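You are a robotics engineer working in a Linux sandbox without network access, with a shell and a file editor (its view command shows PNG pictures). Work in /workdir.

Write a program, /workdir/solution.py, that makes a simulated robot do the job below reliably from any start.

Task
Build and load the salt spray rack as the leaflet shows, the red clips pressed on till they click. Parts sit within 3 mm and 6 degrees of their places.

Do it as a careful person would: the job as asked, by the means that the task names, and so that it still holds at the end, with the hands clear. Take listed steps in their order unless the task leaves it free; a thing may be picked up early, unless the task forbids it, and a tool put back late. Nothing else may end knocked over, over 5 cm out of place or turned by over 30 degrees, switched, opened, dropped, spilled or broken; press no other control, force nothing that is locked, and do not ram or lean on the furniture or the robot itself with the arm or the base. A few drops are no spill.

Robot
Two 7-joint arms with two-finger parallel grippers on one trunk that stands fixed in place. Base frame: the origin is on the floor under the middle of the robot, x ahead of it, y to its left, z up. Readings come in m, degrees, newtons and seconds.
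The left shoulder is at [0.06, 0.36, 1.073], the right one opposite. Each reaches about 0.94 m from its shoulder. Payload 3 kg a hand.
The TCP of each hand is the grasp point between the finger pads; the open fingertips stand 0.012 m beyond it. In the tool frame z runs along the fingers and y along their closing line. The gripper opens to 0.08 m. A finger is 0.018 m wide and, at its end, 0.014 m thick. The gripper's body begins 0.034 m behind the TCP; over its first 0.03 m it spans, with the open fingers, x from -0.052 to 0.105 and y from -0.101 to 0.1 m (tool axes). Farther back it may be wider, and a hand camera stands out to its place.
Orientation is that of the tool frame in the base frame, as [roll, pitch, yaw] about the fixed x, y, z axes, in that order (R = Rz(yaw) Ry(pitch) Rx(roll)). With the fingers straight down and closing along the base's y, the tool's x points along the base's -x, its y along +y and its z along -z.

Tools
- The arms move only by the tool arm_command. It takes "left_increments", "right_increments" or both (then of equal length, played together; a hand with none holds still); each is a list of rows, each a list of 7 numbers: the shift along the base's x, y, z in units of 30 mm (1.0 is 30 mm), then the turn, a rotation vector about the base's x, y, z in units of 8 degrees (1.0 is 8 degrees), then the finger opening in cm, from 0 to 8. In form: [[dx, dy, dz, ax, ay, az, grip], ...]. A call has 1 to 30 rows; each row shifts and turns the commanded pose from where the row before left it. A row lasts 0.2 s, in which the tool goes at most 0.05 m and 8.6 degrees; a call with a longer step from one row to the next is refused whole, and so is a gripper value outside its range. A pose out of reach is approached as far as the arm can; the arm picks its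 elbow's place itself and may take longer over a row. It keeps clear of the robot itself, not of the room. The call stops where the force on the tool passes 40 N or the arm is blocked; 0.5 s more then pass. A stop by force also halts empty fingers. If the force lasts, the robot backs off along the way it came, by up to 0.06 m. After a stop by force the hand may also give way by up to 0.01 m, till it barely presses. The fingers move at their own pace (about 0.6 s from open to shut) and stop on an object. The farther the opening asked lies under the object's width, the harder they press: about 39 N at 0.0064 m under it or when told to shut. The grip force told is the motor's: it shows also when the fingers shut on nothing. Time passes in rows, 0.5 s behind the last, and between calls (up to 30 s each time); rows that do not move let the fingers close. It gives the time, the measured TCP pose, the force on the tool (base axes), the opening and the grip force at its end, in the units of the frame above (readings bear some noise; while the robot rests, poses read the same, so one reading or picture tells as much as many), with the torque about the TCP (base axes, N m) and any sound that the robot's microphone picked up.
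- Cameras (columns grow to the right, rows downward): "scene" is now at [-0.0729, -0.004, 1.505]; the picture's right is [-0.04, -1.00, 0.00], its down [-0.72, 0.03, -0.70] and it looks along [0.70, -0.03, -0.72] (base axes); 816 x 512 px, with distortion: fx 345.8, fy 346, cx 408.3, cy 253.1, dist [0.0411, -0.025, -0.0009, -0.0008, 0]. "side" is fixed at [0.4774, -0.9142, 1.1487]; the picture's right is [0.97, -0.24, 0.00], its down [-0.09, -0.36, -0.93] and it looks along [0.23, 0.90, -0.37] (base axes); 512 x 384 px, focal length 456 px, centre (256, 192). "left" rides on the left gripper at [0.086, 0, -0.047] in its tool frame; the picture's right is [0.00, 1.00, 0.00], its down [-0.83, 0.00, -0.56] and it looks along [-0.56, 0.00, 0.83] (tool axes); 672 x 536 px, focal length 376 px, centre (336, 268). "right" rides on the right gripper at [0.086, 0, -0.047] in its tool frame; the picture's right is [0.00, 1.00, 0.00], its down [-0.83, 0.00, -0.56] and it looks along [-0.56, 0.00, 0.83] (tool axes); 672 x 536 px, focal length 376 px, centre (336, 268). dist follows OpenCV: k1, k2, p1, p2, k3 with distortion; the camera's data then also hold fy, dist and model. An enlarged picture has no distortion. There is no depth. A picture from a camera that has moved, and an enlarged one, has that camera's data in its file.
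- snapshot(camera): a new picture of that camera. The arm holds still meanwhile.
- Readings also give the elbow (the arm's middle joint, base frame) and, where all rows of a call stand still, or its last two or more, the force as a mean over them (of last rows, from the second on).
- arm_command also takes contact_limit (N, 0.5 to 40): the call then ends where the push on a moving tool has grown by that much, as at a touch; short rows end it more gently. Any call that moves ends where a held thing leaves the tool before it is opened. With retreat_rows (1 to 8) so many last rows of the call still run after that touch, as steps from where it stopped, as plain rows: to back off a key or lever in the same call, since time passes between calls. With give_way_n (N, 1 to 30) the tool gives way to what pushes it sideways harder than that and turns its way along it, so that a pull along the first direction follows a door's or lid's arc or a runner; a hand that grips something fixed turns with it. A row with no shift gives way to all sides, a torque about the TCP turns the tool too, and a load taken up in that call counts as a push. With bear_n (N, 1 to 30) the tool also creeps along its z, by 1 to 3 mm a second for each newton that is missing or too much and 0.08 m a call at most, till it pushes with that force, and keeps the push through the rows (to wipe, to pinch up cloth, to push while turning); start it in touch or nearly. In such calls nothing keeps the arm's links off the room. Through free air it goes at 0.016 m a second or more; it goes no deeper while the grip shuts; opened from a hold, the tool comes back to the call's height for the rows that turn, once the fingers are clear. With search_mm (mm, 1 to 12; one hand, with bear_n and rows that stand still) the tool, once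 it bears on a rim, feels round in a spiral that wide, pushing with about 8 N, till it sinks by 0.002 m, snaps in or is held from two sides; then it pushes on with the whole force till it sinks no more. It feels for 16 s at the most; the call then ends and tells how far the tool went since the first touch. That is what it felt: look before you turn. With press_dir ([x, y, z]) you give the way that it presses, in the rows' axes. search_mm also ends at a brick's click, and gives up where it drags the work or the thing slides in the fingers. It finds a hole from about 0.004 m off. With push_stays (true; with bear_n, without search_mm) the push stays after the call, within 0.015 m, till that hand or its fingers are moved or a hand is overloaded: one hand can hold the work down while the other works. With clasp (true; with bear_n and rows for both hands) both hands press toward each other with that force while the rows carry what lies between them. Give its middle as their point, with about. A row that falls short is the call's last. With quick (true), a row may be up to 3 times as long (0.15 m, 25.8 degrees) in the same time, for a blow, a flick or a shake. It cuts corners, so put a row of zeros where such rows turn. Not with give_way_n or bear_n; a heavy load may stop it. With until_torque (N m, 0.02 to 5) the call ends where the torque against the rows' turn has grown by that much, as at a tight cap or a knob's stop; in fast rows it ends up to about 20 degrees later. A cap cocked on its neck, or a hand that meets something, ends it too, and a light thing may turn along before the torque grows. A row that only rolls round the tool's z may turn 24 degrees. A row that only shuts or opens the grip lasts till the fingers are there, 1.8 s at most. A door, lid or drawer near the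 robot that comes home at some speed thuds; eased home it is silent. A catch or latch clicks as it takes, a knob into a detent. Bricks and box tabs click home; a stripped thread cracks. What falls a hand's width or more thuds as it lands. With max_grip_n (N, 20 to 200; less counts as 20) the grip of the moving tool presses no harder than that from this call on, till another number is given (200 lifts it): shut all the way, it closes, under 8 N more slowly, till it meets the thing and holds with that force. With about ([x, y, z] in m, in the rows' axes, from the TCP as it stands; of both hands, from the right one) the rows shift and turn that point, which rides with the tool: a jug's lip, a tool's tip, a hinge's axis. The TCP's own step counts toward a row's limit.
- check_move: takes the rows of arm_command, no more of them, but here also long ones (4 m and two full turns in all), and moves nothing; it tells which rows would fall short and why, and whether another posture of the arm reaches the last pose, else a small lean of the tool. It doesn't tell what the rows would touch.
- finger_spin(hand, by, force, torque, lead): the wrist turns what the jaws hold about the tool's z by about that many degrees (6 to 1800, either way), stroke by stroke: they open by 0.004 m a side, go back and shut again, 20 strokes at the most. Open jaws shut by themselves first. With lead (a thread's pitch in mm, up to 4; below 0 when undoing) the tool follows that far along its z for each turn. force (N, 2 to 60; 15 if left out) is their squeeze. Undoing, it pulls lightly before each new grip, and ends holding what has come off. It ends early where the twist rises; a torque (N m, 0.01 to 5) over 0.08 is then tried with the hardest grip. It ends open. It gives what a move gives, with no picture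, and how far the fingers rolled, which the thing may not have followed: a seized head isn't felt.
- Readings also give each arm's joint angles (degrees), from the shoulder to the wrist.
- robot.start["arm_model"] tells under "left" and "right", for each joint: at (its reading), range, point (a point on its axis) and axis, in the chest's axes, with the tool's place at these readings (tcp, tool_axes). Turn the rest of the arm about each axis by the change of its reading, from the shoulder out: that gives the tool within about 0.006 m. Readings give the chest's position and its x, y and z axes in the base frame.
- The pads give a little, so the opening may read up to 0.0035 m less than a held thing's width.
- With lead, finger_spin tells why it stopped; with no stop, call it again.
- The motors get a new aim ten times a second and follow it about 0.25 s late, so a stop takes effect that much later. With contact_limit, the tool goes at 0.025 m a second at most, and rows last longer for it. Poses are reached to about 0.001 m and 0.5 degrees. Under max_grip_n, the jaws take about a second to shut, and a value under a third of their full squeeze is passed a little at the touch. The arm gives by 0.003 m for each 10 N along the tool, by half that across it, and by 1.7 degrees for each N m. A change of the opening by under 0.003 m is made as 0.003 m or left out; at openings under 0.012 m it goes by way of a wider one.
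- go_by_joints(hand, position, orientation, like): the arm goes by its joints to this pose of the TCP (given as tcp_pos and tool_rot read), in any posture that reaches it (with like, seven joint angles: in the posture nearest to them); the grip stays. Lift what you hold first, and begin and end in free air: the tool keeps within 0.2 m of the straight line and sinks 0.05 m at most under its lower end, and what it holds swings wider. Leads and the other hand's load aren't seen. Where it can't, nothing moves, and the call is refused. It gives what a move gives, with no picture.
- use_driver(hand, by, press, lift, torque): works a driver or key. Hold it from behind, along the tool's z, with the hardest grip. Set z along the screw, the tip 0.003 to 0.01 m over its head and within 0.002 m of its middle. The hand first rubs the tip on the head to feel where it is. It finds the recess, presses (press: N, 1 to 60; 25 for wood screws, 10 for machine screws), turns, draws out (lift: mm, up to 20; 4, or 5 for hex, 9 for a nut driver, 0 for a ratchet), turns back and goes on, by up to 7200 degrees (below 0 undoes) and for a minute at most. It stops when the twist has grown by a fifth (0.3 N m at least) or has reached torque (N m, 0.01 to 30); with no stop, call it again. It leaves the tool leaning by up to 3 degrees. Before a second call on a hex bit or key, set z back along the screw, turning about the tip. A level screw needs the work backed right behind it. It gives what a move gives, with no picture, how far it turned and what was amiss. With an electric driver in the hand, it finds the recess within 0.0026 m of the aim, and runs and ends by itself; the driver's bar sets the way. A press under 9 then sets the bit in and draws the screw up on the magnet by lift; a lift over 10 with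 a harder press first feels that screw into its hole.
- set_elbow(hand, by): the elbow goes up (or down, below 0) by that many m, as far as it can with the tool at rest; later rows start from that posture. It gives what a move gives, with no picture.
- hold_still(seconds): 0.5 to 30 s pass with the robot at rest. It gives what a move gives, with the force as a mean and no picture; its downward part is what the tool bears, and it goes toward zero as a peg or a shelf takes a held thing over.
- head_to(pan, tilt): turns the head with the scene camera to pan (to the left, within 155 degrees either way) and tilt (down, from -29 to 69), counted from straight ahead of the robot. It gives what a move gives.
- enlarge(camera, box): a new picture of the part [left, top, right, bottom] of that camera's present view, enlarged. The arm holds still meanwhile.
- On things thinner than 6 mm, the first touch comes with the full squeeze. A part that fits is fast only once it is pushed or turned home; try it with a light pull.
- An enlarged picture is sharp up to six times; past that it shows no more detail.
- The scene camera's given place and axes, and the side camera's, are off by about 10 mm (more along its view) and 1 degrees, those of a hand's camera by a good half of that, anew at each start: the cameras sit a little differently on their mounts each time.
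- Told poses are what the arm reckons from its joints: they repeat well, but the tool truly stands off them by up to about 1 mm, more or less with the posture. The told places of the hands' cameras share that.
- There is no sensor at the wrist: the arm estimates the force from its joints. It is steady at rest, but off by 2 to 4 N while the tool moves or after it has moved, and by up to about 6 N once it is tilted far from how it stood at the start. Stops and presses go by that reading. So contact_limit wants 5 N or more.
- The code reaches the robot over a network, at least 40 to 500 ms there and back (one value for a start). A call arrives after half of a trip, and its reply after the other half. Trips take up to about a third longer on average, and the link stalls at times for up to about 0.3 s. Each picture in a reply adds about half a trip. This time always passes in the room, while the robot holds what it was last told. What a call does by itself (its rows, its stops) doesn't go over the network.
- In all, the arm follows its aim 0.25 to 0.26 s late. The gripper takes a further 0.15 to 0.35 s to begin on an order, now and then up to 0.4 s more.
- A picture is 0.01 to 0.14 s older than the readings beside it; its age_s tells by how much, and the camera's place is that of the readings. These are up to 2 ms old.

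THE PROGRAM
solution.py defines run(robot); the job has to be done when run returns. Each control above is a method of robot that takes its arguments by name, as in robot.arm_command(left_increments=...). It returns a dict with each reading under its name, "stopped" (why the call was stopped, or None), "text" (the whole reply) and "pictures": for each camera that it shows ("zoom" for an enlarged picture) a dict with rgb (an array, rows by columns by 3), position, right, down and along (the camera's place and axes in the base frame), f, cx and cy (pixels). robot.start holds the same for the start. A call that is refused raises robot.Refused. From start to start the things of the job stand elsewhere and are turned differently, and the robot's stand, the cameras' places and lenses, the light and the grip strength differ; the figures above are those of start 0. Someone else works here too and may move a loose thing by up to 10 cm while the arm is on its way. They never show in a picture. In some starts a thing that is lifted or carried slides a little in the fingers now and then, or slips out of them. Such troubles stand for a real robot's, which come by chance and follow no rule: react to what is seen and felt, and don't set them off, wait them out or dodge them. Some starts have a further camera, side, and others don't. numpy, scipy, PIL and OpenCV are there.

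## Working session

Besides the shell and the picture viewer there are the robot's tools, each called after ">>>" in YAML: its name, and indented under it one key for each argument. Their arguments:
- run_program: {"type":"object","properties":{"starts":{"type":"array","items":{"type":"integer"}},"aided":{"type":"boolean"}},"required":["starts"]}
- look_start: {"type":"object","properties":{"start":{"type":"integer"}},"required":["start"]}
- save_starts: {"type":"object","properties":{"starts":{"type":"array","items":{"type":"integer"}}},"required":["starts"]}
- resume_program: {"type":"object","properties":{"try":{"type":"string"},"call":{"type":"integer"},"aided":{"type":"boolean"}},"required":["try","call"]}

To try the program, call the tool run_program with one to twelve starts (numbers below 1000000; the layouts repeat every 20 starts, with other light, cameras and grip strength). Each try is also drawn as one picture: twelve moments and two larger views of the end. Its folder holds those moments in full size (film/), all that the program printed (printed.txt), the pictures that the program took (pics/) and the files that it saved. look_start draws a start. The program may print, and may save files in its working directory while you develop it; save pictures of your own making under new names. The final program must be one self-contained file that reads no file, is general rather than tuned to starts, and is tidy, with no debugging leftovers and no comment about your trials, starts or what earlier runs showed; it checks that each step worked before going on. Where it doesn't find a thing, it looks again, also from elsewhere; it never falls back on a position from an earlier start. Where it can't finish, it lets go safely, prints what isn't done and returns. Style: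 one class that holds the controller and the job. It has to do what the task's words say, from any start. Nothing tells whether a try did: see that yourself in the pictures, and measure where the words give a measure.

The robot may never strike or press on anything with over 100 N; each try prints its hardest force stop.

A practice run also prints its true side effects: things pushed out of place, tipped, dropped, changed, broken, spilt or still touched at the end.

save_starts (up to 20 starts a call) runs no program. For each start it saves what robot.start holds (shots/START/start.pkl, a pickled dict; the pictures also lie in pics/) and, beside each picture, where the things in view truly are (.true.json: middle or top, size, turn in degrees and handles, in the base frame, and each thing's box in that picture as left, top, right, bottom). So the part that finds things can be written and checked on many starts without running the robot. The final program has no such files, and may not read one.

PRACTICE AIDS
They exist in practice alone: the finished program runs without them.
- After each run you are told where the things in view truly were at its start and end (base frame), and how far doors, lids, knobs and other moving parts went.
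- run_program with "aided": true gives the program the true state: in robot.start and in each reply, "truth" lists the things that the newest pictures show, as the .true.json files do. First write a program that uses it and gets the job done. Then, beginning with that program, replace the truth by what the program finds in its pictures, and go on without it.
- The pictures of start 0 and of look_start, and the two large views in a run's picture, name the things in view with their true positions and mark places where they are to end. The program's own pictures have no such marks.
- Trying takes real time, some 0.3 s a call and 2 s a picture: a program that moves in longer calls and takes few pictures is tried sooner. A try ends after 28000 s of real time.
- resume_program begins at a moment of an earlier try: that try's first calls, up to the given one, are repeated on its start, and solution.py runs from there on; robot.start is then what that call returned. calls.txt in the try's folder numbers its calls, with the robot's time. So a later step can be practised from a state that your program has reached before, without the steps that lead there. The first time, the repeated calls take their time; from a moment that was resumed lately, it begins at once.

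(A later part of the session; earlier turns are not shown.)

>>> run_program:
  starts: [190,191,192,193,194,195,196,197,198,199]

```text
start 190: the program ran to its end; ended at 1146 s after 493 calls; force stops 0; side effects: none; picture: runs/043_start190/film.png
truly, at the start (base frame, m): rack cheek middle [0.643, 0.443, 0.785], turned -95.0 degrees; hanger bar middle [0.745, 0.347, 0.764], turned -95.0 degrees; rack cheek middle [0.637, 0.378, 0.785], turned -95.0 degrees; hanger bar middle [0.893, 0.356, 0.751], turned -10.0 degrees; zinc sample bolt middle [0.553, -0.061, 0.766], turned -136.0 degrees; zinc sample bolt middle [0.653, -0.339, 0.766], turned -35.0 degrees; passivated sample bolt middle [0.602, -0.168, 0.774], turned 159.0 degrees; passivated sample bolt middle [0.667, -0.107, 0.774], turned 55.0 degrees; oxide sample bolt middle [0.661, -0.173, 0.774], turned -179.0 degrees; oxide sample bolt middle [0.601, -0.242, 0.774], turned -44.0 degrees; fog collector middle [0.735, -0.14, 0.778], turned -90.0 degrees; fog funnel middle [0.87, -0.16, 0.771], turned -52.0 degrees; reference panel middle [0.735, -0.278, 0.783], turned -90.0 degrees; locking clip middle [0.627, 0.319, 0.763], turned -95.0 degrees; locking clip middle [0.568, -0.004, 0.748], turned 84.0 degrees; specimen board middle [0.7, -0.21, 0.756], turned -90.0 degrees
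truly, at the end (base frame, m): rack cheek middle [0.768, -0.035, 0.791], turned 90.0 degrees; hanger bar middle [0.794, 0.05, 0.822], turned -90.0 degrees; rack cheek middle [0.768, 0.136, 0.791], turned -90.0 degrees; hanger bar middle [0.742, 0.051, 0.822], turned -90.0 degrees; zinc sample bolt middle [0.794, 0.1, 0.81], turned -151.0 degrees; zinc sample bolt middle [0.742, 0.102, 0.81], turned -150.0 degrees; passivated sample bolt middle [0.794, 0.05, 0.81], turned -151.0 degrees; passivated sample bolt middle [0.742, 0.051, 0.81], turned 89.0 degrees; oxide sample bolt middle [0.793, -0.001, 0.81], turned 89.0 degrees; oxide sample bolt middle [0.741, 0.002, 0.81], turned -90.0 degrees; fog collector middle [0.681, 0.12, 0.784], turned -156.0 degrees; fog funnel middle [1.122, -0.153, 0.757], turned 160.0 degrees; reference panel middle [0.686, -0.004, 0.79], turned -90.0 degrees; locking clip middle [0.768, -0.035, 0.83], turned 90.0 degrees; locking clip middle [0.768, 0.136, 0.83], turned -90.0 degrees; frame board middle [0.7, 0.352, 0.751], turned -95.0 degrees
survey done, missing []
SETBACK #258 the panel did not come up
SETBACK #273 the hand was stopped on its way
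STUCK no funnel can be found and taken
seated 14 of 15, calls 493, sim 1146 s, real 1408 s

start 191: the program ran to its end; ended at 5495 s after 2021 calls; force stops 0; side effects: none; picture: runs/043_start191/film.png
truly, at the start (base frame, m): rack cheek middle [0.696, 0.449, 0.785], turned -88.0 degrees; hanger bar middle [0.807, 0.405, 0.764], turned 81.0 degrees; rack cheek middle [0.699, 0.384, 0.785], turned -88.0 degrees; hanger bar middle [0.908, 0.423, 0.752], turned 109.0 degrees; zinc sample bolt middle [0.686, -0.3, 0.748], turned -65.0 degrees; zinc sample bolt middle [0.749, -0.301, 0.766], turned 95.0 degrees; passivated sample bolt middle [0.645, -0.018, 0.766], turned 18.0 degrees; passivated sample bolt middle [0.74, -0.043, 0.753], turned -162.0 degrees; oxide sample bolt middle [0.716, -0.134, 0.774], turned -1.0 degrees; oxide sample bolt middle [0.685, -0.181, 0.774], turned -125.0 degrees; fog collector middle [0.785, -0.09, 0.778], turned -90.0 degrees; fog funnel middle [0.868, -0.255, 0.779], turned 1.0 degrees; reference panel middle [0.785, -0.228, 0.783], turned -90.0 degrees; locking clip middle [0.696, 0.324, 0.763], turned -88.0 degrees; locking clip middle [0.624, 0.235, 0.75], turned -106.0 degrees; specimen board middle [0.75, -0.16, 0.756], turned -90.0 degrees
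truly, at the end (base frame, m): rack cheek middle [0.827, 0.199, 0.791], turned -102.0 degrees; hanger bar middle [0.835, 0.111, 0.822], turned 78.0 degrees; rack cheek middle [0.792, 0.033, 0.791], turned -102.0 degrees; hanger bar middle [0.784, 0.121, 0.822], turned 78.0 degrees; zinc sample bolt middle [0.795, 0.17, 0.81], turned 80.0 degrees; zinc sample bolt middle [0.844, 0.16, 0.81], turned 79.0 degrees; passivated sample bolt middle [0.834, 0.111, 0.81], turned -162.0 degrees; passivated sample bolt middle [0.784, 0.121, 0.81], turned -163.0 degrees; oxide sample bolt middle [0.824, 0.062, 0.81], turned 19.0 degrees; oxide sample bolt middle [0.775, 0.072, 0.81], turned -159.0 degrees; fog collector middle [0.785, -0.09, 0.778], turned -90.0 degrees; fog funnel middle [0.868, -0.255, 0.779], turned 1.0 degrees; reference panel middle [0.785, -0.228, 0.783], turned -90.0 degrees; locking clip middle [0.792, 0.033, 0.83], turned 78.0 degrees; locking clip middle [0.827, 0.199, 0.83], turned 78.0 degrees
survey done, missing []
SETBACK #96 the hand was stopped on its way
SETBACK #275 the black bolt did not come up
SETBACK #295 the black bolt did not go in
SETBACK #308 the black bolt is not where it was
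SETBACK #344 the zinc bolt did not come up
SETBACK #354 the black bolt is not where it was
SETBACK #407 the zinc bolt did not come up
SETBACK #518 the base is not where it was
SETBACK #538 the black bolt is not where it was
SETBACK #561 the black bolt is not where it was
SETBACK #627 the black bolt is not where it was
SETBACK #637 the black bolt is not where it was
SETBACK #674 the black bolt is not where it was
SETBACK #780 the black bolt is not where it was
SETBACK #798 the black bolt is not where it was
SETBACK #854 the black bolt is not where it was
SETBACK #954 the black bolt is not where it was
SETBACK #1047 the black bolt is not where it was
SETBACK #1142 the black bolt is not where it was
SETBACK #1175 the black bolt is not where it was
SETBACK #1235 the black bolt is not where it was
SETBACK #1298 the black bolt is not where it was
SETBACK #1373 the black bolt is not where it was
SETBACK #1524 the black bolt is not where it was
SETBACK #1559 the black bolt is not where it was
SETBACK #1683 the black bolt is not where it was
SETBACK #1745 the black bolt is not where it was
SETBACK #1810 the black bolt is not where it was
SETBACK #2017 the black bolt is not where it was
STUCK a black bolt does not go into its place
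seated 11 of 15, calls 2021, sim 5495 s, real 5510 s

start 192: the program ran to its end; ended at 1090 s after 444 calls; force stops 0; side effects: none; picture: runs/043_start192/film.png
truly, at the start (base frame, m): rack cheek middle [0.617, 0.343, 0.785], turned -85.0 degrees; hanger bar middle [0.734, 0.269, 0.764], turned -85.0 degrees; rack cheek middle [0.623, 0.279, 0.785], turned -85.0 degrees; hanger bar middle [0.884, 0.221, 0.746], turned 93.0 degrees; zinc sample bolt middle [0.535, -0.239, 0.746], turned -93.0 degrees; zinc sample bolt middle [0.725, -0.405, 0.766], turned -54.0 degrees; passivated sample bolt middle [0.564, -0.138, 0.766], turned -20.0 degrees; passivated sample bolt middle [0.665, -0.19, 0.774], turned -90.0 degrees; oxide sample bolt middle [0.732, -0.261, 0.774], turned 99.0 degrees; oxide sample bolt middle [0.628, -0.234, 0.774], turned 136.0 degrees; fog collector middle [0.714, -0.169, 0.778], turned 61.0 degrees; fog funnel middle [0.887, -0.217, 0.771], turned 42.0 degrees; reference panel middle [0.735, -0.328, 0.783], turned -90.0 degrees; locking clip middle [0.82, 0.279, 0.756], turned 8.0 degrees; locking clip middle [0.586, -0.062, 0.748], turned 17.0 degrees; frame board middle [0.689, 0.265, 0.751], turned -85.0 degrees
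truly, at the end (base frame, m): rack cheek middle [0.768, 0.085, 0.791], turned 90.0 degrees; hanger bar middle [0.794, -0.001, 0.822], turned -90.0 degrees; rack cheek middle [0.768, -0.085, 0.791], turned 90.0 degrees; hanger bar middle [0.742, 0.001, 0.822], turned 90.0 degrees; zinc sample bolt middle [0.742, 0.051, 0.81], turned -30.0 degrees; zinc sample bolt middle [0.794, 0.049, 0.81], turned -89.0 degrees; passivated sample bolt middle [0.741, 0.001, 0.81], turned 150.0 degrees; passivated sample bolt middle [0.793, -0.001, 0.81], turned 91.0 degrees; oxide sample bolt middle [0.794, -0.051, 0.81], turned 150.0 degrees; oxide sample bolt middle [0.742, -0.049, 0.81], turned 90.0 degrees; fog collector middle [0.68, 0.07, 0.784], turned -90.0 degrees; fog funnel middle [0.679, 0.07, 0.81], turned 59.0 degrees; reference panel middle [0.686, -0.055, 0.79], turned 90.0 degrees; locking clip middle [0.768, -0.085, 0.83], turned 90.0 degrees; locking clip middle [0.768, 0.085, 0.83], turned -90.0 degrees
survey done, missing []
seated 15 of 15, calls 444, sim 1090 s, real 1457 s

start 193: the program ran to its end; ended at 962 s after 402 calls; force stops 0; side effects: none; picture: runs/043_start193/film.png
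truly, at the start (base frame, m): rack cheek middle [0.627, 0.286, 0.785], turned -90.0 degrees; hanger bar middle [0.737, 0.201, 0.764], turned -90.0 degrees; rack cheek middle [0.627, 0.221, 0.785], turned -90.0 degrees; hanger bar middle [0.902, 0.166, 0.746], turned 96.0 degrees; zinc sample bolt middle [0.573, -0.36, 0.774], turned -17.0 degrees; zinc sample bolt middle [0.741, -0.435, 0.766], turned 126.0 degrees; passivated sample bolt middle [0.592, -0.203, 0.774], turned 129.0 degrees; passivated sample bolt middle [0.665, -0.24, 0.774], turned -90.0 degrees; oxide sample bolt middle [0.665, -0.31, 0.774], turned -90.0 degrees; oxide sample bolt middle [0.785, -0.458, 0.748], turned -3.0 degrees; fog collector middle [0.712, -0.242, 0.778], turned -145.0 degrees; fog funnel middle [0.624, -0.471, 0.771], turned -130.0 degrees; reference panel middle [0.735, -0.378, 0.783], turned -90.0 degrees; locking clip middle [0.803, 0.207, 0.756], turned 131.0 degrees; locking clip middle [0.58, 0.027, 0.748], turned -26.0 degrees; frame board middle [0.692, 0.201, 0.751], turned -90.0 degrees
truly, at the end (base frame, m): rack cheek middle [0.768, 0.035, 0.791], turned -90.0 degrees; hanger bar middle [0.794, -0.051, 0.822], turned -90.0 degrees; rack cheek middle [0.767, -0.135, 0.791], turned -90.0 degrees; hanger bar middle [0.741, -0.05, 0.822], turned 90.0 degrees; zinc sample bolt middle [0.795, 0.0, 0.81], turned -90.0 degrees; zinc sample bolt middle [0.742, 0.0, 0.81], turned 30.0 degrees; passivated sample bolt middle [0.794, -0.051, 0.81], turned -90.0 degrees; passivated sample bolt middle [0.742, -0.05, 0.81], turned -29.0 degrees; oxide sample bolt middle [0.793, -0.101, 0.81], turned 150.0 degrees; oxide sample bolt middle [0.741, -0.099, 0.81], turned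 -149.0 degrees; fog collector middle [0.68, 0.021, 0.784], turned 0.0 degrees; fog funnel middle [0.68, 0.021, 0.81], turned 120.0 degrees; reference panel middle [0.685, -0.105, 0.79], turned -90.0 degrees; locking clip middle [0.768, 0.035, 0.83], turned 90.0 degrees; locking clip middle [0.767, -0.135, 0.83], turned 90.0 degrees; specimen board middle [0.7, -0.31, 0.756], turned -90.0 degrees
survey done, missing []
SETBACK #148 the clip did not come up
SETBACK #194 the yellow bolt did not come up
SETBACK #254 the hand was stopped on its way
seated 15 of 15, calls 402, sim 961 s, real 1296 s

start 194: the program ran to its end; ended at 1588 s after 606 calls; force stops 0; side effects: none; picture: runs/043_start194/film.png
truly, at the start (base frame, m): rack cheek middle [0.677, 0.426, 0.785], turned -85.0 degrees; hanger bar middle [0.794, 0.351, 0.764], turned -85.0 degrees; rack cheek middle [0.683, 0.362, 0.785], turned -85.0 degrees; hanger bar middle [0.935, 0.327, 0.746], turned 75.0 degrees; zinc sample bolt middle [0.815, -0.273, 0.774], turned 66.0 degrees; zinc sample bolt middle [0.685, -0.311, 0.774], turned -16.0 degrees; passivated sample bolt middle [0.672, -0.149, 0.774], turned -8.0 degrees; passivated sample bolt middle [0.715, -0.14, 0.774], turned -90.0 degrees; oxide sample bolt middle [0.732, -0.244, 0.774], turned 93.0 degrees; oxide sample bolt middle [0.593, -0.081, 0.766], turned -93.0 degrees; fog collector middle [0.761, -0.114, 0.778], turned 2.0 degrees; fog funnel middle [0.893, -0.252, 0.757], turned 176.0 degrees; reference panel middle [0.785, -0.278, 0.783], turned -90.0 degrees; locking clip middle [0.608, 0.275, 0.752], turned -175.0 degrees; locking clip middle [0.635, 0.177, 0.748], turned 91.0 degrees; specimen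 board middle [0.75, -0.21, 0.756], turned -90.0 degrees
truly, at the end (base frame, m): rack cheek middle [0.818, 0.135, 0.791], turned -90.0 degrees; hanger bar middle [0.845, 0.05, 0.822], turned -90.0 degrees; rack cheek middle [0.818, -0.035, 0.791], turned 90.0 degrees; hanger bar middle [0.792, 0.051, 0.822], turned 90.0 degrees; zinc sample bolt middle [0.845, 0.099, 0.81], turned 31.0 degrees; zinc sample bolt middle [0.792, 0.101, 0.81], turned 30.0 degrees; passivated sample bolt middle [0.845, 0.05, 0.81], turned 30.0 degrees; passivated sample bolt middle [0.793, 0.051, 0.81], turned -90.0 degrees; oxide sample bolt middle [0.845, 0.0, 0.81], turned 149.0 degrees; oxide sample bolt middle [0.792, 0.001, 0.81], turned 150.0 degrees; fog collector middle [0.73, 0.12, 0.784], turned -8.0 degrees; fog funnel middle [0.73, 0.12, 0.81], turned 142.0 degrees; reference panel middle [0.736, -0.005, 0.79], turned -90.0 degrees; locking clip middle [0.818, 0.135, 0.83], turned -90.0 degrees; locking clip middle [0.818, -0.035, 0.83], turned -90.0 degrees
survey done, missing []
SETBACK #47 the hand was stopped on its way
SETBACK #62 the hand was stopped on its way
SETBACK #73 the fingers met something beside the cheek
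SETBACK #90 the cheek slid in the fingers
SETBACK #132 the base is not where it was
SETBACK #141 the cheek did not go in
SETBACK #150 the cheek did not go in
SETBACK #299 the clip did not go in
SETBACK #306 the clip did not go in
SETBACK #319 the clip is not where it was
SETBACK #338 the clip did not come up
SETBACK #446 the base is not where it was
SETBACK #497 the zinc bolt is not where it was
SETBACK #521 the base is not where it was
SETBACK #568 the fingers did not close well on the funnel
seated 15 of 15, calls 606, sim 1588 s, real 2056 s

start 195: the program ran to its end; ended at 754 s after 342 calls; force stops 0; side effects: none; picture: runs/043_start195/film.png
truly, at the start (base frame, m): rack cheek middle [0.641, 0.344, 0.785], turned -88.0 degrees; hanger bar middle [0.723, 0.31, 0.761], turned -84.0 degrees; rack cheek middle [0.643, 0.279, 0.785], turned -88.0 degrees; hanger bar middle [0.812, 0.264, 0.764], turned -88.0 degrees; zinc sample bolt middle [0.538, 0.003, 0.766], turned 85.0 degrees; zinc sample bolt middle [0.664, -0.403, 0.766], turned 37.0 degrees; passivated sample bolt middle [0.546, -0.144, 0.766], turned 119.0 degrees; passivated sample bolt middle [0.694, -0.142, 0.766], turned -15.0 degrees; oxide sample bolt middle [0.689, -0.249, 0.774], turned -105.0 degrees; oxide sample bolt middle [0.768, -0.411, 0.766], turned -106.0 degrees; fog collector middle [0.735, -0.19, 0.778], turned -90.0 degrees; fog funnel middle [0.56, -0.258, 0.771], turned 63.0 degrees; reference panel middle [0.735, -0.328, 0.783], turned -90.0 degrees; locking clip middle [0.64, 0.218, 0.763], turned -88.0 degrees; locking clip middle [0.565, 0.195, 0.748], turned -163.0 degrees; frame board middle [0.709, 0.261, 0.751], turned -88.0 degrees
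truly, at the end (base frame, m): rack cheek middle [0.769, -0.085, 0.791], turned 90.0 degrees; hanger bar middle [0.743, 0.001, 0.822], turned -90.0 degrees; rack cheek middle [0.768, 0.085, 0.791], turned 90.0 degrees; hanger bar middle [0.794, 0.0, 0.822], turned -90.0 degrees; zinc sample bolt middle [0.743, 0.05, 0.81], turned 30.0 degrees; zinc sample bolt middle [0.795, 0.049, 0.81], turned -90.0 degrees; passivated sample bolt middle [0.795, 0.0, 0.81], turned -31.0 degrees; passivated sample bolt middle [0.743, 0.0, 0.81], turned -30.0 degrees; oxide sample bolt middle [0.743, -0.05, 0.81], turned -150.0 degrees; oxide sample bolt middle [0.795, -0.051, 0.81], turned -29.0 degrees; fog collector middle [0.68, 0.07, 0.784], turned -127.0 degrees; fog funnel middle [0.68, 0.07, 0.81], turned -127.0 degrees; reference panel middle [0.686, -0.055, 0.79], turned 90.0 degrees; locking clip middle [0.769, -0.085, 0.83], turned 90.0 degrees; locking clip middle [0.768, 0.085, 0.83], turned 90.0 degrees
survey done, missing []
SETBACK #167 the hand was stopped on its way
seated 15 of 15, calls 342, sim 754 s, real 1162 s

start 196: the program ran to its end; ended at 976 s after 419 calls; force stops 0; side effects: none; picture: runs/043_start196/film.png
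truly, at the start (base frame, m): rack cheek middle [0.687, 0.332, 0.785], turned -82.0 degrees; hanger bar middle [0.807, 0.262, 0.764], turned -82.0 degrees; rack cheek middle [0.696, 0.267, 0.785], turned -82.0 degrees; hanger bar middle [0.904, 0.25, 0.751], turned -82.0 degrees; zinc sample bolt middle [0.619, -0.47, 0.766], turned -172.0 degrees; zinc sample bolt middle [0.751, -0.448, 0.766], turned -45.0 degrees; passivated sample bolt middle [0.655, -0.24, 0.774], turned -90.0 degrees; passivated sample bolt middle [0.715, -0.24, 0.774], turned -90.0 degrees; oxide sample bolt middle [0.797, -0.307, 0.774], turned -101.0 degrees; oxide sample bolt middle [0.677, -0.472, 0.766], turned 180.0 degrees; fog collector middle [0.752, -0.174, 0.767], turned -163.0 degrees; fog funnel middle [0.896, -0.299, 0.771], turned 50.0 degrees; reference panel middle [0.785, -0.378, 0.783], turned -90.0 degrees; locking clip middle [0.612, 0.253, 0.748], turned 1.0 degrees; locking clip middle [0.636, -0.142, 0.748], turned -12.0 degrees; frame board middle [0.763, 0.256, 0.751], turned -82.0 degrees
truly, at the end (base frame, m): rack cheek middle [0.818, 0.035, 0.791], turned 90.0 degrees; hanger bar middle [0.792, -0.05, 0.822], turned -90.0 degrees; rack cheek middle [0.819, -0.135, 0.791], turned -90.0 degrees; hanger bar middle [0.845, -0.05, 0.822], turned -90.0 degrees; zinc sample bolt middle [0.845, 0.0, 0.81], turned 31.0 degrees; zinc sample bolt middle [0.792, 0.0, 0.81], turned -89.0 degrees; passivated sample bolt middle [0.792, -0.05, 0.81], turned -89.0 degrees; passivated sample bolt middle [0.846, -0.05, 0.81], turned 30.0 degrees; oxide sample bolt middle [0.793, -0.1, 0.81], turned 30.0 degrees; oxide sample bolt middle [0.845, -0.1, 0.81], turned -89.0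 degrees; fog collector middle [0.73, 0.02, 0.784], turned 154.0 degrees; fog funnel middle [0.73, 0.02, 0.811], turned 77.0 degrees; reference panel middle [0.736, -0.105, 0.79], turned -90.0 degrees; locking clip middle [0.818, 0.035, 0.83], turned -89.0 degrees; locking clip middle [0.819, -0.135, 0.83], turned -90.0 degrees
survey done, missing []
SETBACK #198 the clip is not where it was
seated 15 of 15, calls 419, sim 976 s, real 1366 s

start 197: the program ran to its end; ended at 848 s after 357 calls; force stops 0; side effects: none; picture: runs/043_start197/film.png
truly, at the start (base frame, m): rack cheek middle [0.678, 0.464, 0.785], turned -89.0 degrees; hanger bar middle [0.79, 0.381, 0.764], turned -89.0 degrees; rack cheek middle [0.68, 0.399, 0.785], turned -89.0 degrees; hanger bar middle [0.848, 0.382, 0.764], turned -89.0 degrees; zinc sample bolt middle [0.603, -0.185, 0.766], turned 175.0 degrees; zinc sample bolt middle [0.694, -0.226, 0.774], turned 28.0 degrees; passivated sample bolt middle [0.609, -0.069, 0.766], turned -144.0 degrees; passivated sample bolt middle [0.715, -0.09, 0.774], turned -90.0 degrees; oxide sample bolt middle [0.801, -0.134, 0.774], turned -176.0 degrees; oxide sample bolt middle [0.92, -0.244, 0.766], turned 52.0 degrees; fog collector middle [0.785, -0.09, 0.778], turned -90.0 degrees; fog funnel middle [0.859, -0.123, 0.779], turned -96.0 degrees; reference panel middle [0.785, -0.228, 0.783], turned -90.0 degrees; locking clip middle [0.676, 0.338, 0.763], turned -89.0 degrees; locking clip middle [0.629, 0.214, 0.748], turned -45.0 degrees; frame board middle [0.745, 0.38, 0.751], turned -89.0 degrees
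truly, at the end (base frame, m): rack cheek middle [0.818, 0.185, 0.791], turned -90.0 degrees; hanger bar middle [0.844, 0.1, 0.822], turned -90.0 degrees; rack cheek middle [0.818, 0.015, 0.791], turned 90.0 degrees; hanger bar middle [0.792, 0.099, 0.822], turned -90.0 degrees; zinc sample bolt middle [0.845, 0.15, 0.81], turned 149.0 degrees; zinc sample bolt middle [0.791, 0.149, 0.81], turned 29.0 degrees; passivated sample bolt middle [0.845, 0.1, 0.81], turned 90.0 degrees; passivated sample bolt middle [0.792, 0.099, 0.81], turned 148.0 degrees; oxide sample bolt middle [0.791, 0.049, 0.81], turned -90.0 degrees; oxide sample bolt middle [0.844, 0.05, 0.81], turned 90.0 degrees; fog collector middle [0.73, 0.17, 0.784], turned -98.0 degrees; fog funnel middle [0.729, 0.17, 0.811], turned -91.0 degrees; reference panel middle [0.735, 0.045, 0.79], turned -90.0 degrees; locking clip middle [0.818, 0.015, 0.83], turned 90.0 degrees; locking clip middle [0.818, 0.185, 0.83], turned 90.0 degrees
survey done, missing []
SETBACK #115 the clip did not come up
SETBACK #324 the hand was stopped on its way
seated 15 of 15, calls 357, sim 848 s, real 1283 s

start 198: the program ran to its end; ended at 1102 s after 473 calls; force stops 0; side effects: none; picture: runs/043_start198/film.png
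truly, at the start (base frame, m): rack cheek middle [0.695, 0.25, 0.785], turned -90.0 degrees; hanger bar middle [0.787, 0.147, 0.764], turned 101.0 degrees; rack cheek middle [0.695, 0.185, 0.785], turned -90.0 degrees; hanger bar middle [0.898, 0.139, 0.751], turned 90.0 degrees; zinc sample bolt middle [0.852, -0.505, 0.766], turned -22.0 degrees; zinc sample bolt middle [0.688, -0.491, 0.766], turned -2.0 degrees; passivated sample bolt middle [0.631, -0.268, 0.774], turned 37.0 degrees; passivated sample bolt middle [0.767, -0.232, 0.759], turned -180.0 degrees; oxide sample bolt middle [0.725, -0.322, 0.774], turned -29.0 degrees; oxide sample bolt middle [0.851, -0.418, 0.774], turned 46.0 degrees; fog collector middle [0.785, -0.29, 0.778], turned -90.0 degrees; fog funnel middle [0.937, -0.308, 0.771], turned 27.0 degrees; reference panel middle [0.785, -0.428, 0.783], turned -90.0 degrees; locking clip middle [0.789, 0.315, 0.748], turned -127.0 degrees; locking clip middle [0.621, 0.065, 0.754], turned 180.0 degrees; frame board middle [0.76, 0.165, 0.751], turned -90.0 degrees
truly, at the end (base frame, m): rack cheek middle [0.818, -0.015, 0.791], turned -90.0 degrees; hanger bar middle [0.792, -0.101, 0.822], turned 90.0 degrees; rack cheek middle [0.818, -0.185, 0.791], turned -90.0 degrees; hanger bar middle [0.844, -0.1, 0.822], turned 90.0 degrees; zinc sample bolt middle [0.791, -0.051, 0.81], turned 30.0 degrees; zinc sample bolt middle [0.844, -0.05, 0.81], turned 90.0 degrees; passivated sample bolt middle [0.844, -0.1, 0.81], turned -150.0 degrees; passivated sample bolt middle [0.792, -0.101, 0.81], turned 91.0 degrees; oxide sample bolt middle [0.843, -0.15, 0.81], turned -150.0 degrees; oxide sample bolt middle [0.792, -0.151, 0.81], turned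 150.0 degrees; fog collector middle [0.729, -0.03, 0.784], turned 97.0 degrees; fog funnel middle [0.729, -0.03, 0.811], turned 52.0 degrees; reference panel middle [0.735, -0.155, 0.79], turned -90.0 degrees; locking clip middle [0.818, -0.015, 0.83], turned 90.0 degrees; locking clip middle [0.818, -0.185, 0.83], turned -90.0 degrees
survey done, missing []
SETBACK #95 the bar slid in the fingers
SETBACK #380 the hand was stopped on its way
SETBACK #427 the collector is not where it was
seated 15 of 15, calls 473, sim 1102 s, real 1528 s

start 199: the program ran to its end; ended at 731 s after 330 calls; force stops 0; side effects: none; picture: runs/043_start199/film.png
truly, at the start (base frame, m): rack cheek middle [0.619, 0.404, 0.785], turned -87.0 degrees; hanger bar middle [0.734, 0.326, 0.764], turned -87.0 degrees; rack cheek middle [0.623, 0.339, 0.785], turned -87.0 degrees; hanger bar middle [0.825, 0.349, 0.751], turned -87.0 degrees; zinc sample bolt middle [0.87, -0.182, 0.766], turned 1.0 degrees; zinc sample bolt middle [0.676, -0.353, 0.766], turned 56.0 degrees; passivated sample bolt middle [0.626, -0.12, 0.774], turned -28.0 degrees; passivated sample bolt middle [0.669, -0.118, 0.774], turned 14.0 degrees; oxide sample bolt middle [0.704, -0.263, 0.774], turned -26.0 degrees; oxide sample bolt middle [0.538, 0.018, 0.766], turned 143.0 degrees; fog collector middle [0.735, -0.14, 0.778], turned -90.0 degrees; fog funnel middle [0.796, -0.264, 0.779], turned 141.0 degrees; reference panel middle [0.735, -0.278, 0.783], turned -90.0 degrees; locking clip middle [0.691, 0.49, 0.748], turned -121.0 degrees; locking clip middle [0.578, 0.097, 0.748], turned -110.0 degrees; specimen board middle [0.7, -0.21, 0.756], turned -90.0 degrees
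truly, at the end (base frame, m): rack cheek middle [0.768, -0.035, 0.791], turned 90.0 degrees; hanger bar middle [0.794, 0.05, 0.822], turned -90.0 degrees; rack cheek middle [0.768, 0.135, 0.791], turned -90.0 degrees; hanger bar middle [0.742, 0.051, 0.822], turned -90.0 degrees; zinc sample bolt middle [0.742, 0.1, 0.81], turned 30.0 degrees; zinc sample bolt middle [0.793, 0.1, 0.81], turned -30.0 degrees; passivated sample bolt middle [0.793, 0.05, 0.81], turned 150.0 degrees; passivated sample bolt middle [0.741, 0.051, 0.81], turned -30.0 degrees; oxide sample bolt middle [0.794, -0.001, 0.81], turned 30.0 degrees; oxide sample bolt middle [0.742, 0.001, 0.81], turned 31.0 degrees; fog collector middle [0.68, 0.12, 0.784], turned 72.0 degrees; fog funnel middle [0.68, 0.12, 0.81], turned 72.0 degrees; reference panel middle [0.686, -0.005, 0.79], turned -90.0 degrees; locking clip middle [0.768, -0.035, 0.83], turned 90.0 degrees; locking clip middle [0.768, 0.135, 0.83], turned 90.0 degrees; frame board middle [0.689, 0.323, 0.751], turned -87.0 degrees
survey done, missing []
SETBACK #283 the collector is not where it was
seated 15 of 15, calls 330, sim 730 s, real 1048 s
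```

```bash
cd /workdir/dev; grep -n "^TAKE\|^PUT\|^DRAG\|SETBACK\|STUCK" ../runs/043_start190/log.txt | cut -c1-170 | tail -42
```

```text
42:TAKE left cheek cost 0.2 lean 10 give 0 lift 0.0 open 16 at [0.644 0.443 0.808]
54:PUT  seat cost 0.2 lean 10 give 0 lift 0.0 open 16 at [ 0.768 -0.035  0.814]
69:TAKE left cheek cost 0.0 lean 0 give 0 lift 0.0 open 16 at [0.637 0.378 0.806]
79:PUT  seat cost 0.0 lean 0 give 0 lift 0.0 open 16 at [0.767 0.135 0.811]
94:TAKE left bar cost 0.3 lean 10 give 0 lift 0.0 open 34 at [0.745 0.348 0.773]
104:PUT  seat cost 0.2 lean 10 give 0 lift 0.0 open 34 at [0.794 0.051 0.831]
121:TAKE left bar cost 1.0 lean 17 give 0 lift 0.0 open 34 at [0.892 0.357 0.761]
131:PUT  seat cost 0.4 lean 19 give 0 lift 0.0 open 34 at [0.742 0.051 0.832]
148:TAKE left clip cost 1.1 lean 25 give 0 lift 0.0 open 24 at [0.627 0.319 0.772]
158:PUT  seat cost 0.6 lean 25 give 0 lift 0.0 open 24 at [ 0.767 -0.035  0.837]
176:TAKE right clip cost 21.7 lean 40 give 4 lift 0.4 open 19 at [0.54  0.004 0.756]
189:PUT  park cost 17.7 lean 52 give 0 lift 0.0 open 19 at [ 0.65 -0.42  0.81]
199:TAKE right clip cost 3.7 lean 50 give 0 lift 0.0 open 24 at [ 0.658 -0.414  0.784]
209:PUT  seat cost 1.6 lean 40 give 0 lift 0.0 open 24 at [0.766 0.136 0.838]
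225:TAKE left zinc bolt cost 2.3 lean 15 give 0 lift 0.0 open 26 at [ 0.552 -0.06   0.795]
237:PUT  seat cost 2.4 lean 15 give 0 lift 4.6 open 26 at [0.794 0.1   0.844]
253:TAKE left yellow bolt cost 2.0 lean 5 give 0 lift 0.0 open 26 at [ 0.602 -0.168  0.803]
263:PUT  seat cost 2.1 lean 5 give 0 lift 4.1 open 26 at [0.795 0.05  0.842]
279:TAKE right black bolt cost 3.0 lean 25 give 0 lift 0.0 open 26 at [ 0.662 -0.174  0.804]
292:PUT  seat cost 2.6 lean 27 give 0 lift 3.6 open 26 at [ 0.794 -0.001  0.844]
308:TAKE right zinc bolt cost 3.8 lean 15 give 0 lift 0.0 open 26 at [ 0.653 -0.339  0.795]
318:PUT  seat cost 3.9 lean 15 give 0 lift 4.7 open 26 at [0.742 0.098 0.845]
334:TAKE left yellow bolt cost 1.9 lean 0 give 0 lift 0.0 open 26 at [ 0.667 -0.107  0.802]
346:PUT  seat cost 2.1 lean 1 give 0 lift 4.3 open 26 at [0.742 0.05  0.843]
362:TAKE right black bolt cost 3.1 lean 25 give 0 lift 0.0 open 26 at [ 0.602 -0.242  0.804]
374:PUT  seat cost 2.5 lean 26 give 0 lift 3.5 open 26 at [ 0.743 -0.     0.844]
390:TAKE right panel cost 0.3 lean 19 give 0 lift 0.0 open 58 at [ 0.736 -0.278  0.808]
399:SETBACK #258 the panel did not come up
410:TAKE right panel cost 1.6 lean 22 give 0 lift 0.0 open 67 at [ 0.733 -0.288  0.816]
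420:PUT  seat cost 2.7 lean 13 give 0 lift 1.1 open 58 at [ 0.695 -0.005  0.818]
422:SETBACK #273 the hand was stopped on its way
471:TAKE right panel cost 0.5 lean 21 give 0 lift 0.0 open 58 at [ 0.765 -0.245  0.81 ]
481:PUT  seat cost 0.0 lean 1 give 0 lift 0.0 open 58 at [ 0.693 -0.005  0.816]
496:TAKE right collector cost 0.2 lean 10 give 0 lift 0.0 open 40 at [ 0.735 -0.092  0.798]
506:PUT  seat cost 0.1 lean 12 give 0 lift 0.0 open 40 at [0.681 0.121 0.803]
691:STUCK no funnel can be found and taken
```

```bash
cd /workdir/dev; grep -n "^TAKE\|^PUT\|^DRAG\|SETBACK\|STUCK\|CHECKP" ../runs/043_start191/log.txt | cut -c1-150 | sed -n 28,130p
```

```text
263:PUT  park cost 18.5 lean 51 give 0 lift 0.0 open 24 at [0.641 0.154 0.812]
271:CHECKPOINT 187
272:TAKE left clip cost 4.5 lean 50 give 0 lift 0.0 open 24 at [0.64  0.169 0.785]
284:PUT  seat cost 1.5 lean 40 give 0 lift 0.0 open 24 at [0.818 0.185 0.839]
299:CHECKPOINT 205
300:TAKE left yellow bolt cost 2.4 lean 15 give 0 lift 0.0 open 26 at [ 0.645 -0.019  0.795]
310:PUT  seat cost 2.5 lean 15 give 0 lift 5.2 open 26 at [0.844 0.099 0.844]
325:CHECKPOINT 220
326:TAKE left black bolt cost 4.5 lean 20 give 0 lift 0.0 open 26 at [ 0.714 -0.134  0.804]
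336:PUT  seat cost 4.2 lean 20 give 0 lift 14.5 open 26 at [0.843 0.05  0.855]
351:CHECKPOINT 235
352:TAKE right zinc bolt cost 7.6 lean 35 give 0 lift 0.0 open 26 at [ 0.746 -0.303  0.796]
364:PUT  park cost 18.5 lean 34 give 0 lift 0.0 open 26 at [0.654 0.079 0.797]
372:CHECKPOINT 250
373:TAKE left zinc bolt cost 2.4 lean 15 give 0 lift 0.0 open 26 at [0.655 0.08  0.797]
385:PUT  seat cost 3.8 lean 15 give 0 lift 4.4 open 26 at [0.844 0.151 0.844]
400:CHECKPOINT 267
401:TAKE right black bolt cost 3.1 lean 25 give 0 lift 0.0 open 26 at [ 0.683 -0.183  0.805]
411:SETBACK #275 the black bolt did not come up
413:CHECKPOINT 276
421:TAKE right black bolt cost 3.2 lean 25 give 0 lift 0.0 open 26 at [ 0.685 -0.184  0.805]
431:PUT  seat cost 4.1 lean 24 give 0 lift 4.1 open 26 at [0.791 0.048 0.845]
442:SETBACK #295 the black bolt did not go in
444:CHECKPOINT 296
456:TAKE left black bolt cost 15.6 lean 54 give 0 lift 0.0 open 20 at [ 0.547 -0.183  0.776]
461:SETBACK #308 the black bolt is not where it was
463:CHECKPOINT 309
496:TAKE right zinc bolt cost 16.0 lean 36 give 0 lift 0.0 open 20 at [ 0.687 -0.305  0.758]
506:SETBACK #344 the zinc bolt did not come up
508:CHECKPOINT 345
517:TAKE right black bolt cost 19.7 lean 50 give 0 lift 0.0 open 20 at [ 0.519 -0.075  0.771]
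522:SETBACK #354 the black bolt is not where it was
524:CHECKPOINT 355
579:TAKE right zinc bolt cost 22.6 lean 37 give 0 lift 2.4 open 20 at [ 0.69  -0.302  0.76 ]
588:SETBACK #407 the zinc bolt did not come up
590:CHECKPOINT 408
598:TAKE right zinc bolt cost 24.6 lean 47 give 0 lift 2.6 open 20 at [ 0.685 -0.304  0.76 ]
609:PUT  seat cost 8.5 lean 40 give 0 lift 31.1 open 29 at [0.78  0.145 0.847]
632:CHECKPOINT 437
633:DRAG r yellow bolt cost 13 [ 0.749 -0.049  0.778] [-21.   1.   0.] l29
641:CHECKPOINT 443
650:DRAG r yellow bolt cost 13 [ 0.746 -0.052  0.774] [-21.  -2.   0.] l13
658:CHECKPOINT 455
667:DRAG r yellow bolt cost 14 [ 0.725 -0.033  0.774] [-20.  -1.   0.] l11
675:CHECKPOINT 467
684:DRAG l yellow bolt cost 11 [ 0.721 -0.054  0.773] [-87. 109.   0.] l14
694:CHECKPOINT 481
718:TAKE right yellow bolt cost 12.7 lean 46 give 0 lift 0.0 open 20 at [0.623 0.048 0.757]
731:PUT  seat cost 6.6 lean 38 give 0 lift 28.9 open 29 at [0.783 0.094 0.845]
743:SETBACK #518 the base is not where it was
745:PUT  seat cost 6.7 lean 39 give 0 lift 29.3 open 29 at [0.775 0.118 0.844]
767:CHECKPOINT 533
768:TAKE left black bolt cost 18.9 lean 59 give 0 lift 0.0 open 24 at [ 0.531 -0.185  0.782]
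775:SETBACK #538 the black bolt is not where it was
777:CHECKPOINT 539
797:TAKE left black bolt cost 9.4 lean 31 give 0 lift 3.5 open 30 at [ 0.443 -0.373  0.765]
804:SETBACK #561 the black bolt is not where it was
806:CHECKPOINT 562
878:TAKE right black bolt cost 22.0 lean 60 give 0 lift 0.0 open 20 at [ 0.571 -0.159  0.781]
885:SETBACK #627 the black bolt is not where it was
887:CHECKPOINT 628
895:TAKE right black bolt cost 16.6 lean 64 give 0 lift 0.0 open 20 at [0.405 0.029 0.782]
900:SETBACK #637 the black bolt is not where it was
902:CHECKPOINT 638
942:TAKE left black bolt cost 16.4 lean 57 give 0 lift 0.0 open 20 at [ 0.523 -0.146  0.778]
947:SETBACK #674 the black bolt is not where it was
949:CHECKPOINT 675
1069:TAKE left black bolt cost 9.2 lean 63 give 0 lift 0.0 open 62 at [0.632 0.619 0.85 ]
1074:SETBACK #780 the black bolt is not where it was
1076:CHECKPOINT 781
1094:TAKE left black bolt cost 32.5 lean 46 give 0 lift 0.0 open 20 at [0.773 0.72  0.769]
1099:SETBACK #798 the black bolt is not where it was
1101:CHECKPOINT 799
1162:TAKE left black bolt cost 23.4 lean 52 give 0 lift 0.0 open 20 at [ 0.555 -0.177  0.768]
1168:SETBACK #854 the black bolt is not where it was
1170:CHECKPOINT 855
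1278:TAKE right black bolt cost 8.7 lean 52 give 0 lift 0.0 open 42 at [0.625 0.344 0.851]
1286:SETBACK #954 the black bolt is not where it was
1288:CHECKPOINT 955
1390:TAKE right black bolt cost 12.7 lean 67 give 0 lift 0.0 open 42 at [0.54  0.332 0.804]
1398:SETBACK #1047 the black bolt is not where it was
1400:CHECKPOINT 1048
1504:TAKE right black bolt cost 19.5 lean 46 give 0 lift 0.0 open 24 at [0.506 0.375 0.79 ]
1512:SETBACK #1142 the black bolt is not where it was
1514:CHECKPOINT 1143
1546:TAKE right black bolt cost 24.2 lean 64 give 0 lift 0.0 open 24 at [0.538 0.348 0.804]
1554:SETBACK #1175 the black bolt is not where it was
1556:CHECKPOINT 1176
1622:TAKE left black bolt cost 7.7 lean 47 give 0 lift 0.0 open 30 at [0.592 0.377 0.781]
1628:SETBACK #1235 the black bolt is not where it was
1630:CHECKPOINT 1236
1703:TAKE left black bolt cost 16.7 lean 65 give 0 lift 0.0 open 44 at [0.669 0.616 0.849]
1708:SETBACK #1298 the black bolt is not where it was
1710:CHECKPOINT 1299
1794:TAKE right black bolt cost 29.9 lean 22 give 0 lift 0.0 open 24 at [ 0.875 -0.494  0.84 ]
1799:SETBACK #1373 the black bolt is not where it was
1801:CHECKPOINT 1374
1975:TAKE left black bolt cost 24.9 lean 53 give 0 lift 0.0 open 20 at [ 0.535 -0.164  0.767]
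1980:SETBACK #1524 the black bolt is not where it was
1982:CHECKPOINT 1525
2016:TAKE right black bolt cost 8.3 lean 46 give 0 lift 0.0 open 35 at [0.53  0.307 0.798]
2024:SETBACK #1559 the black bolt is not where it was
2026:CHECKPOINT 1560
```

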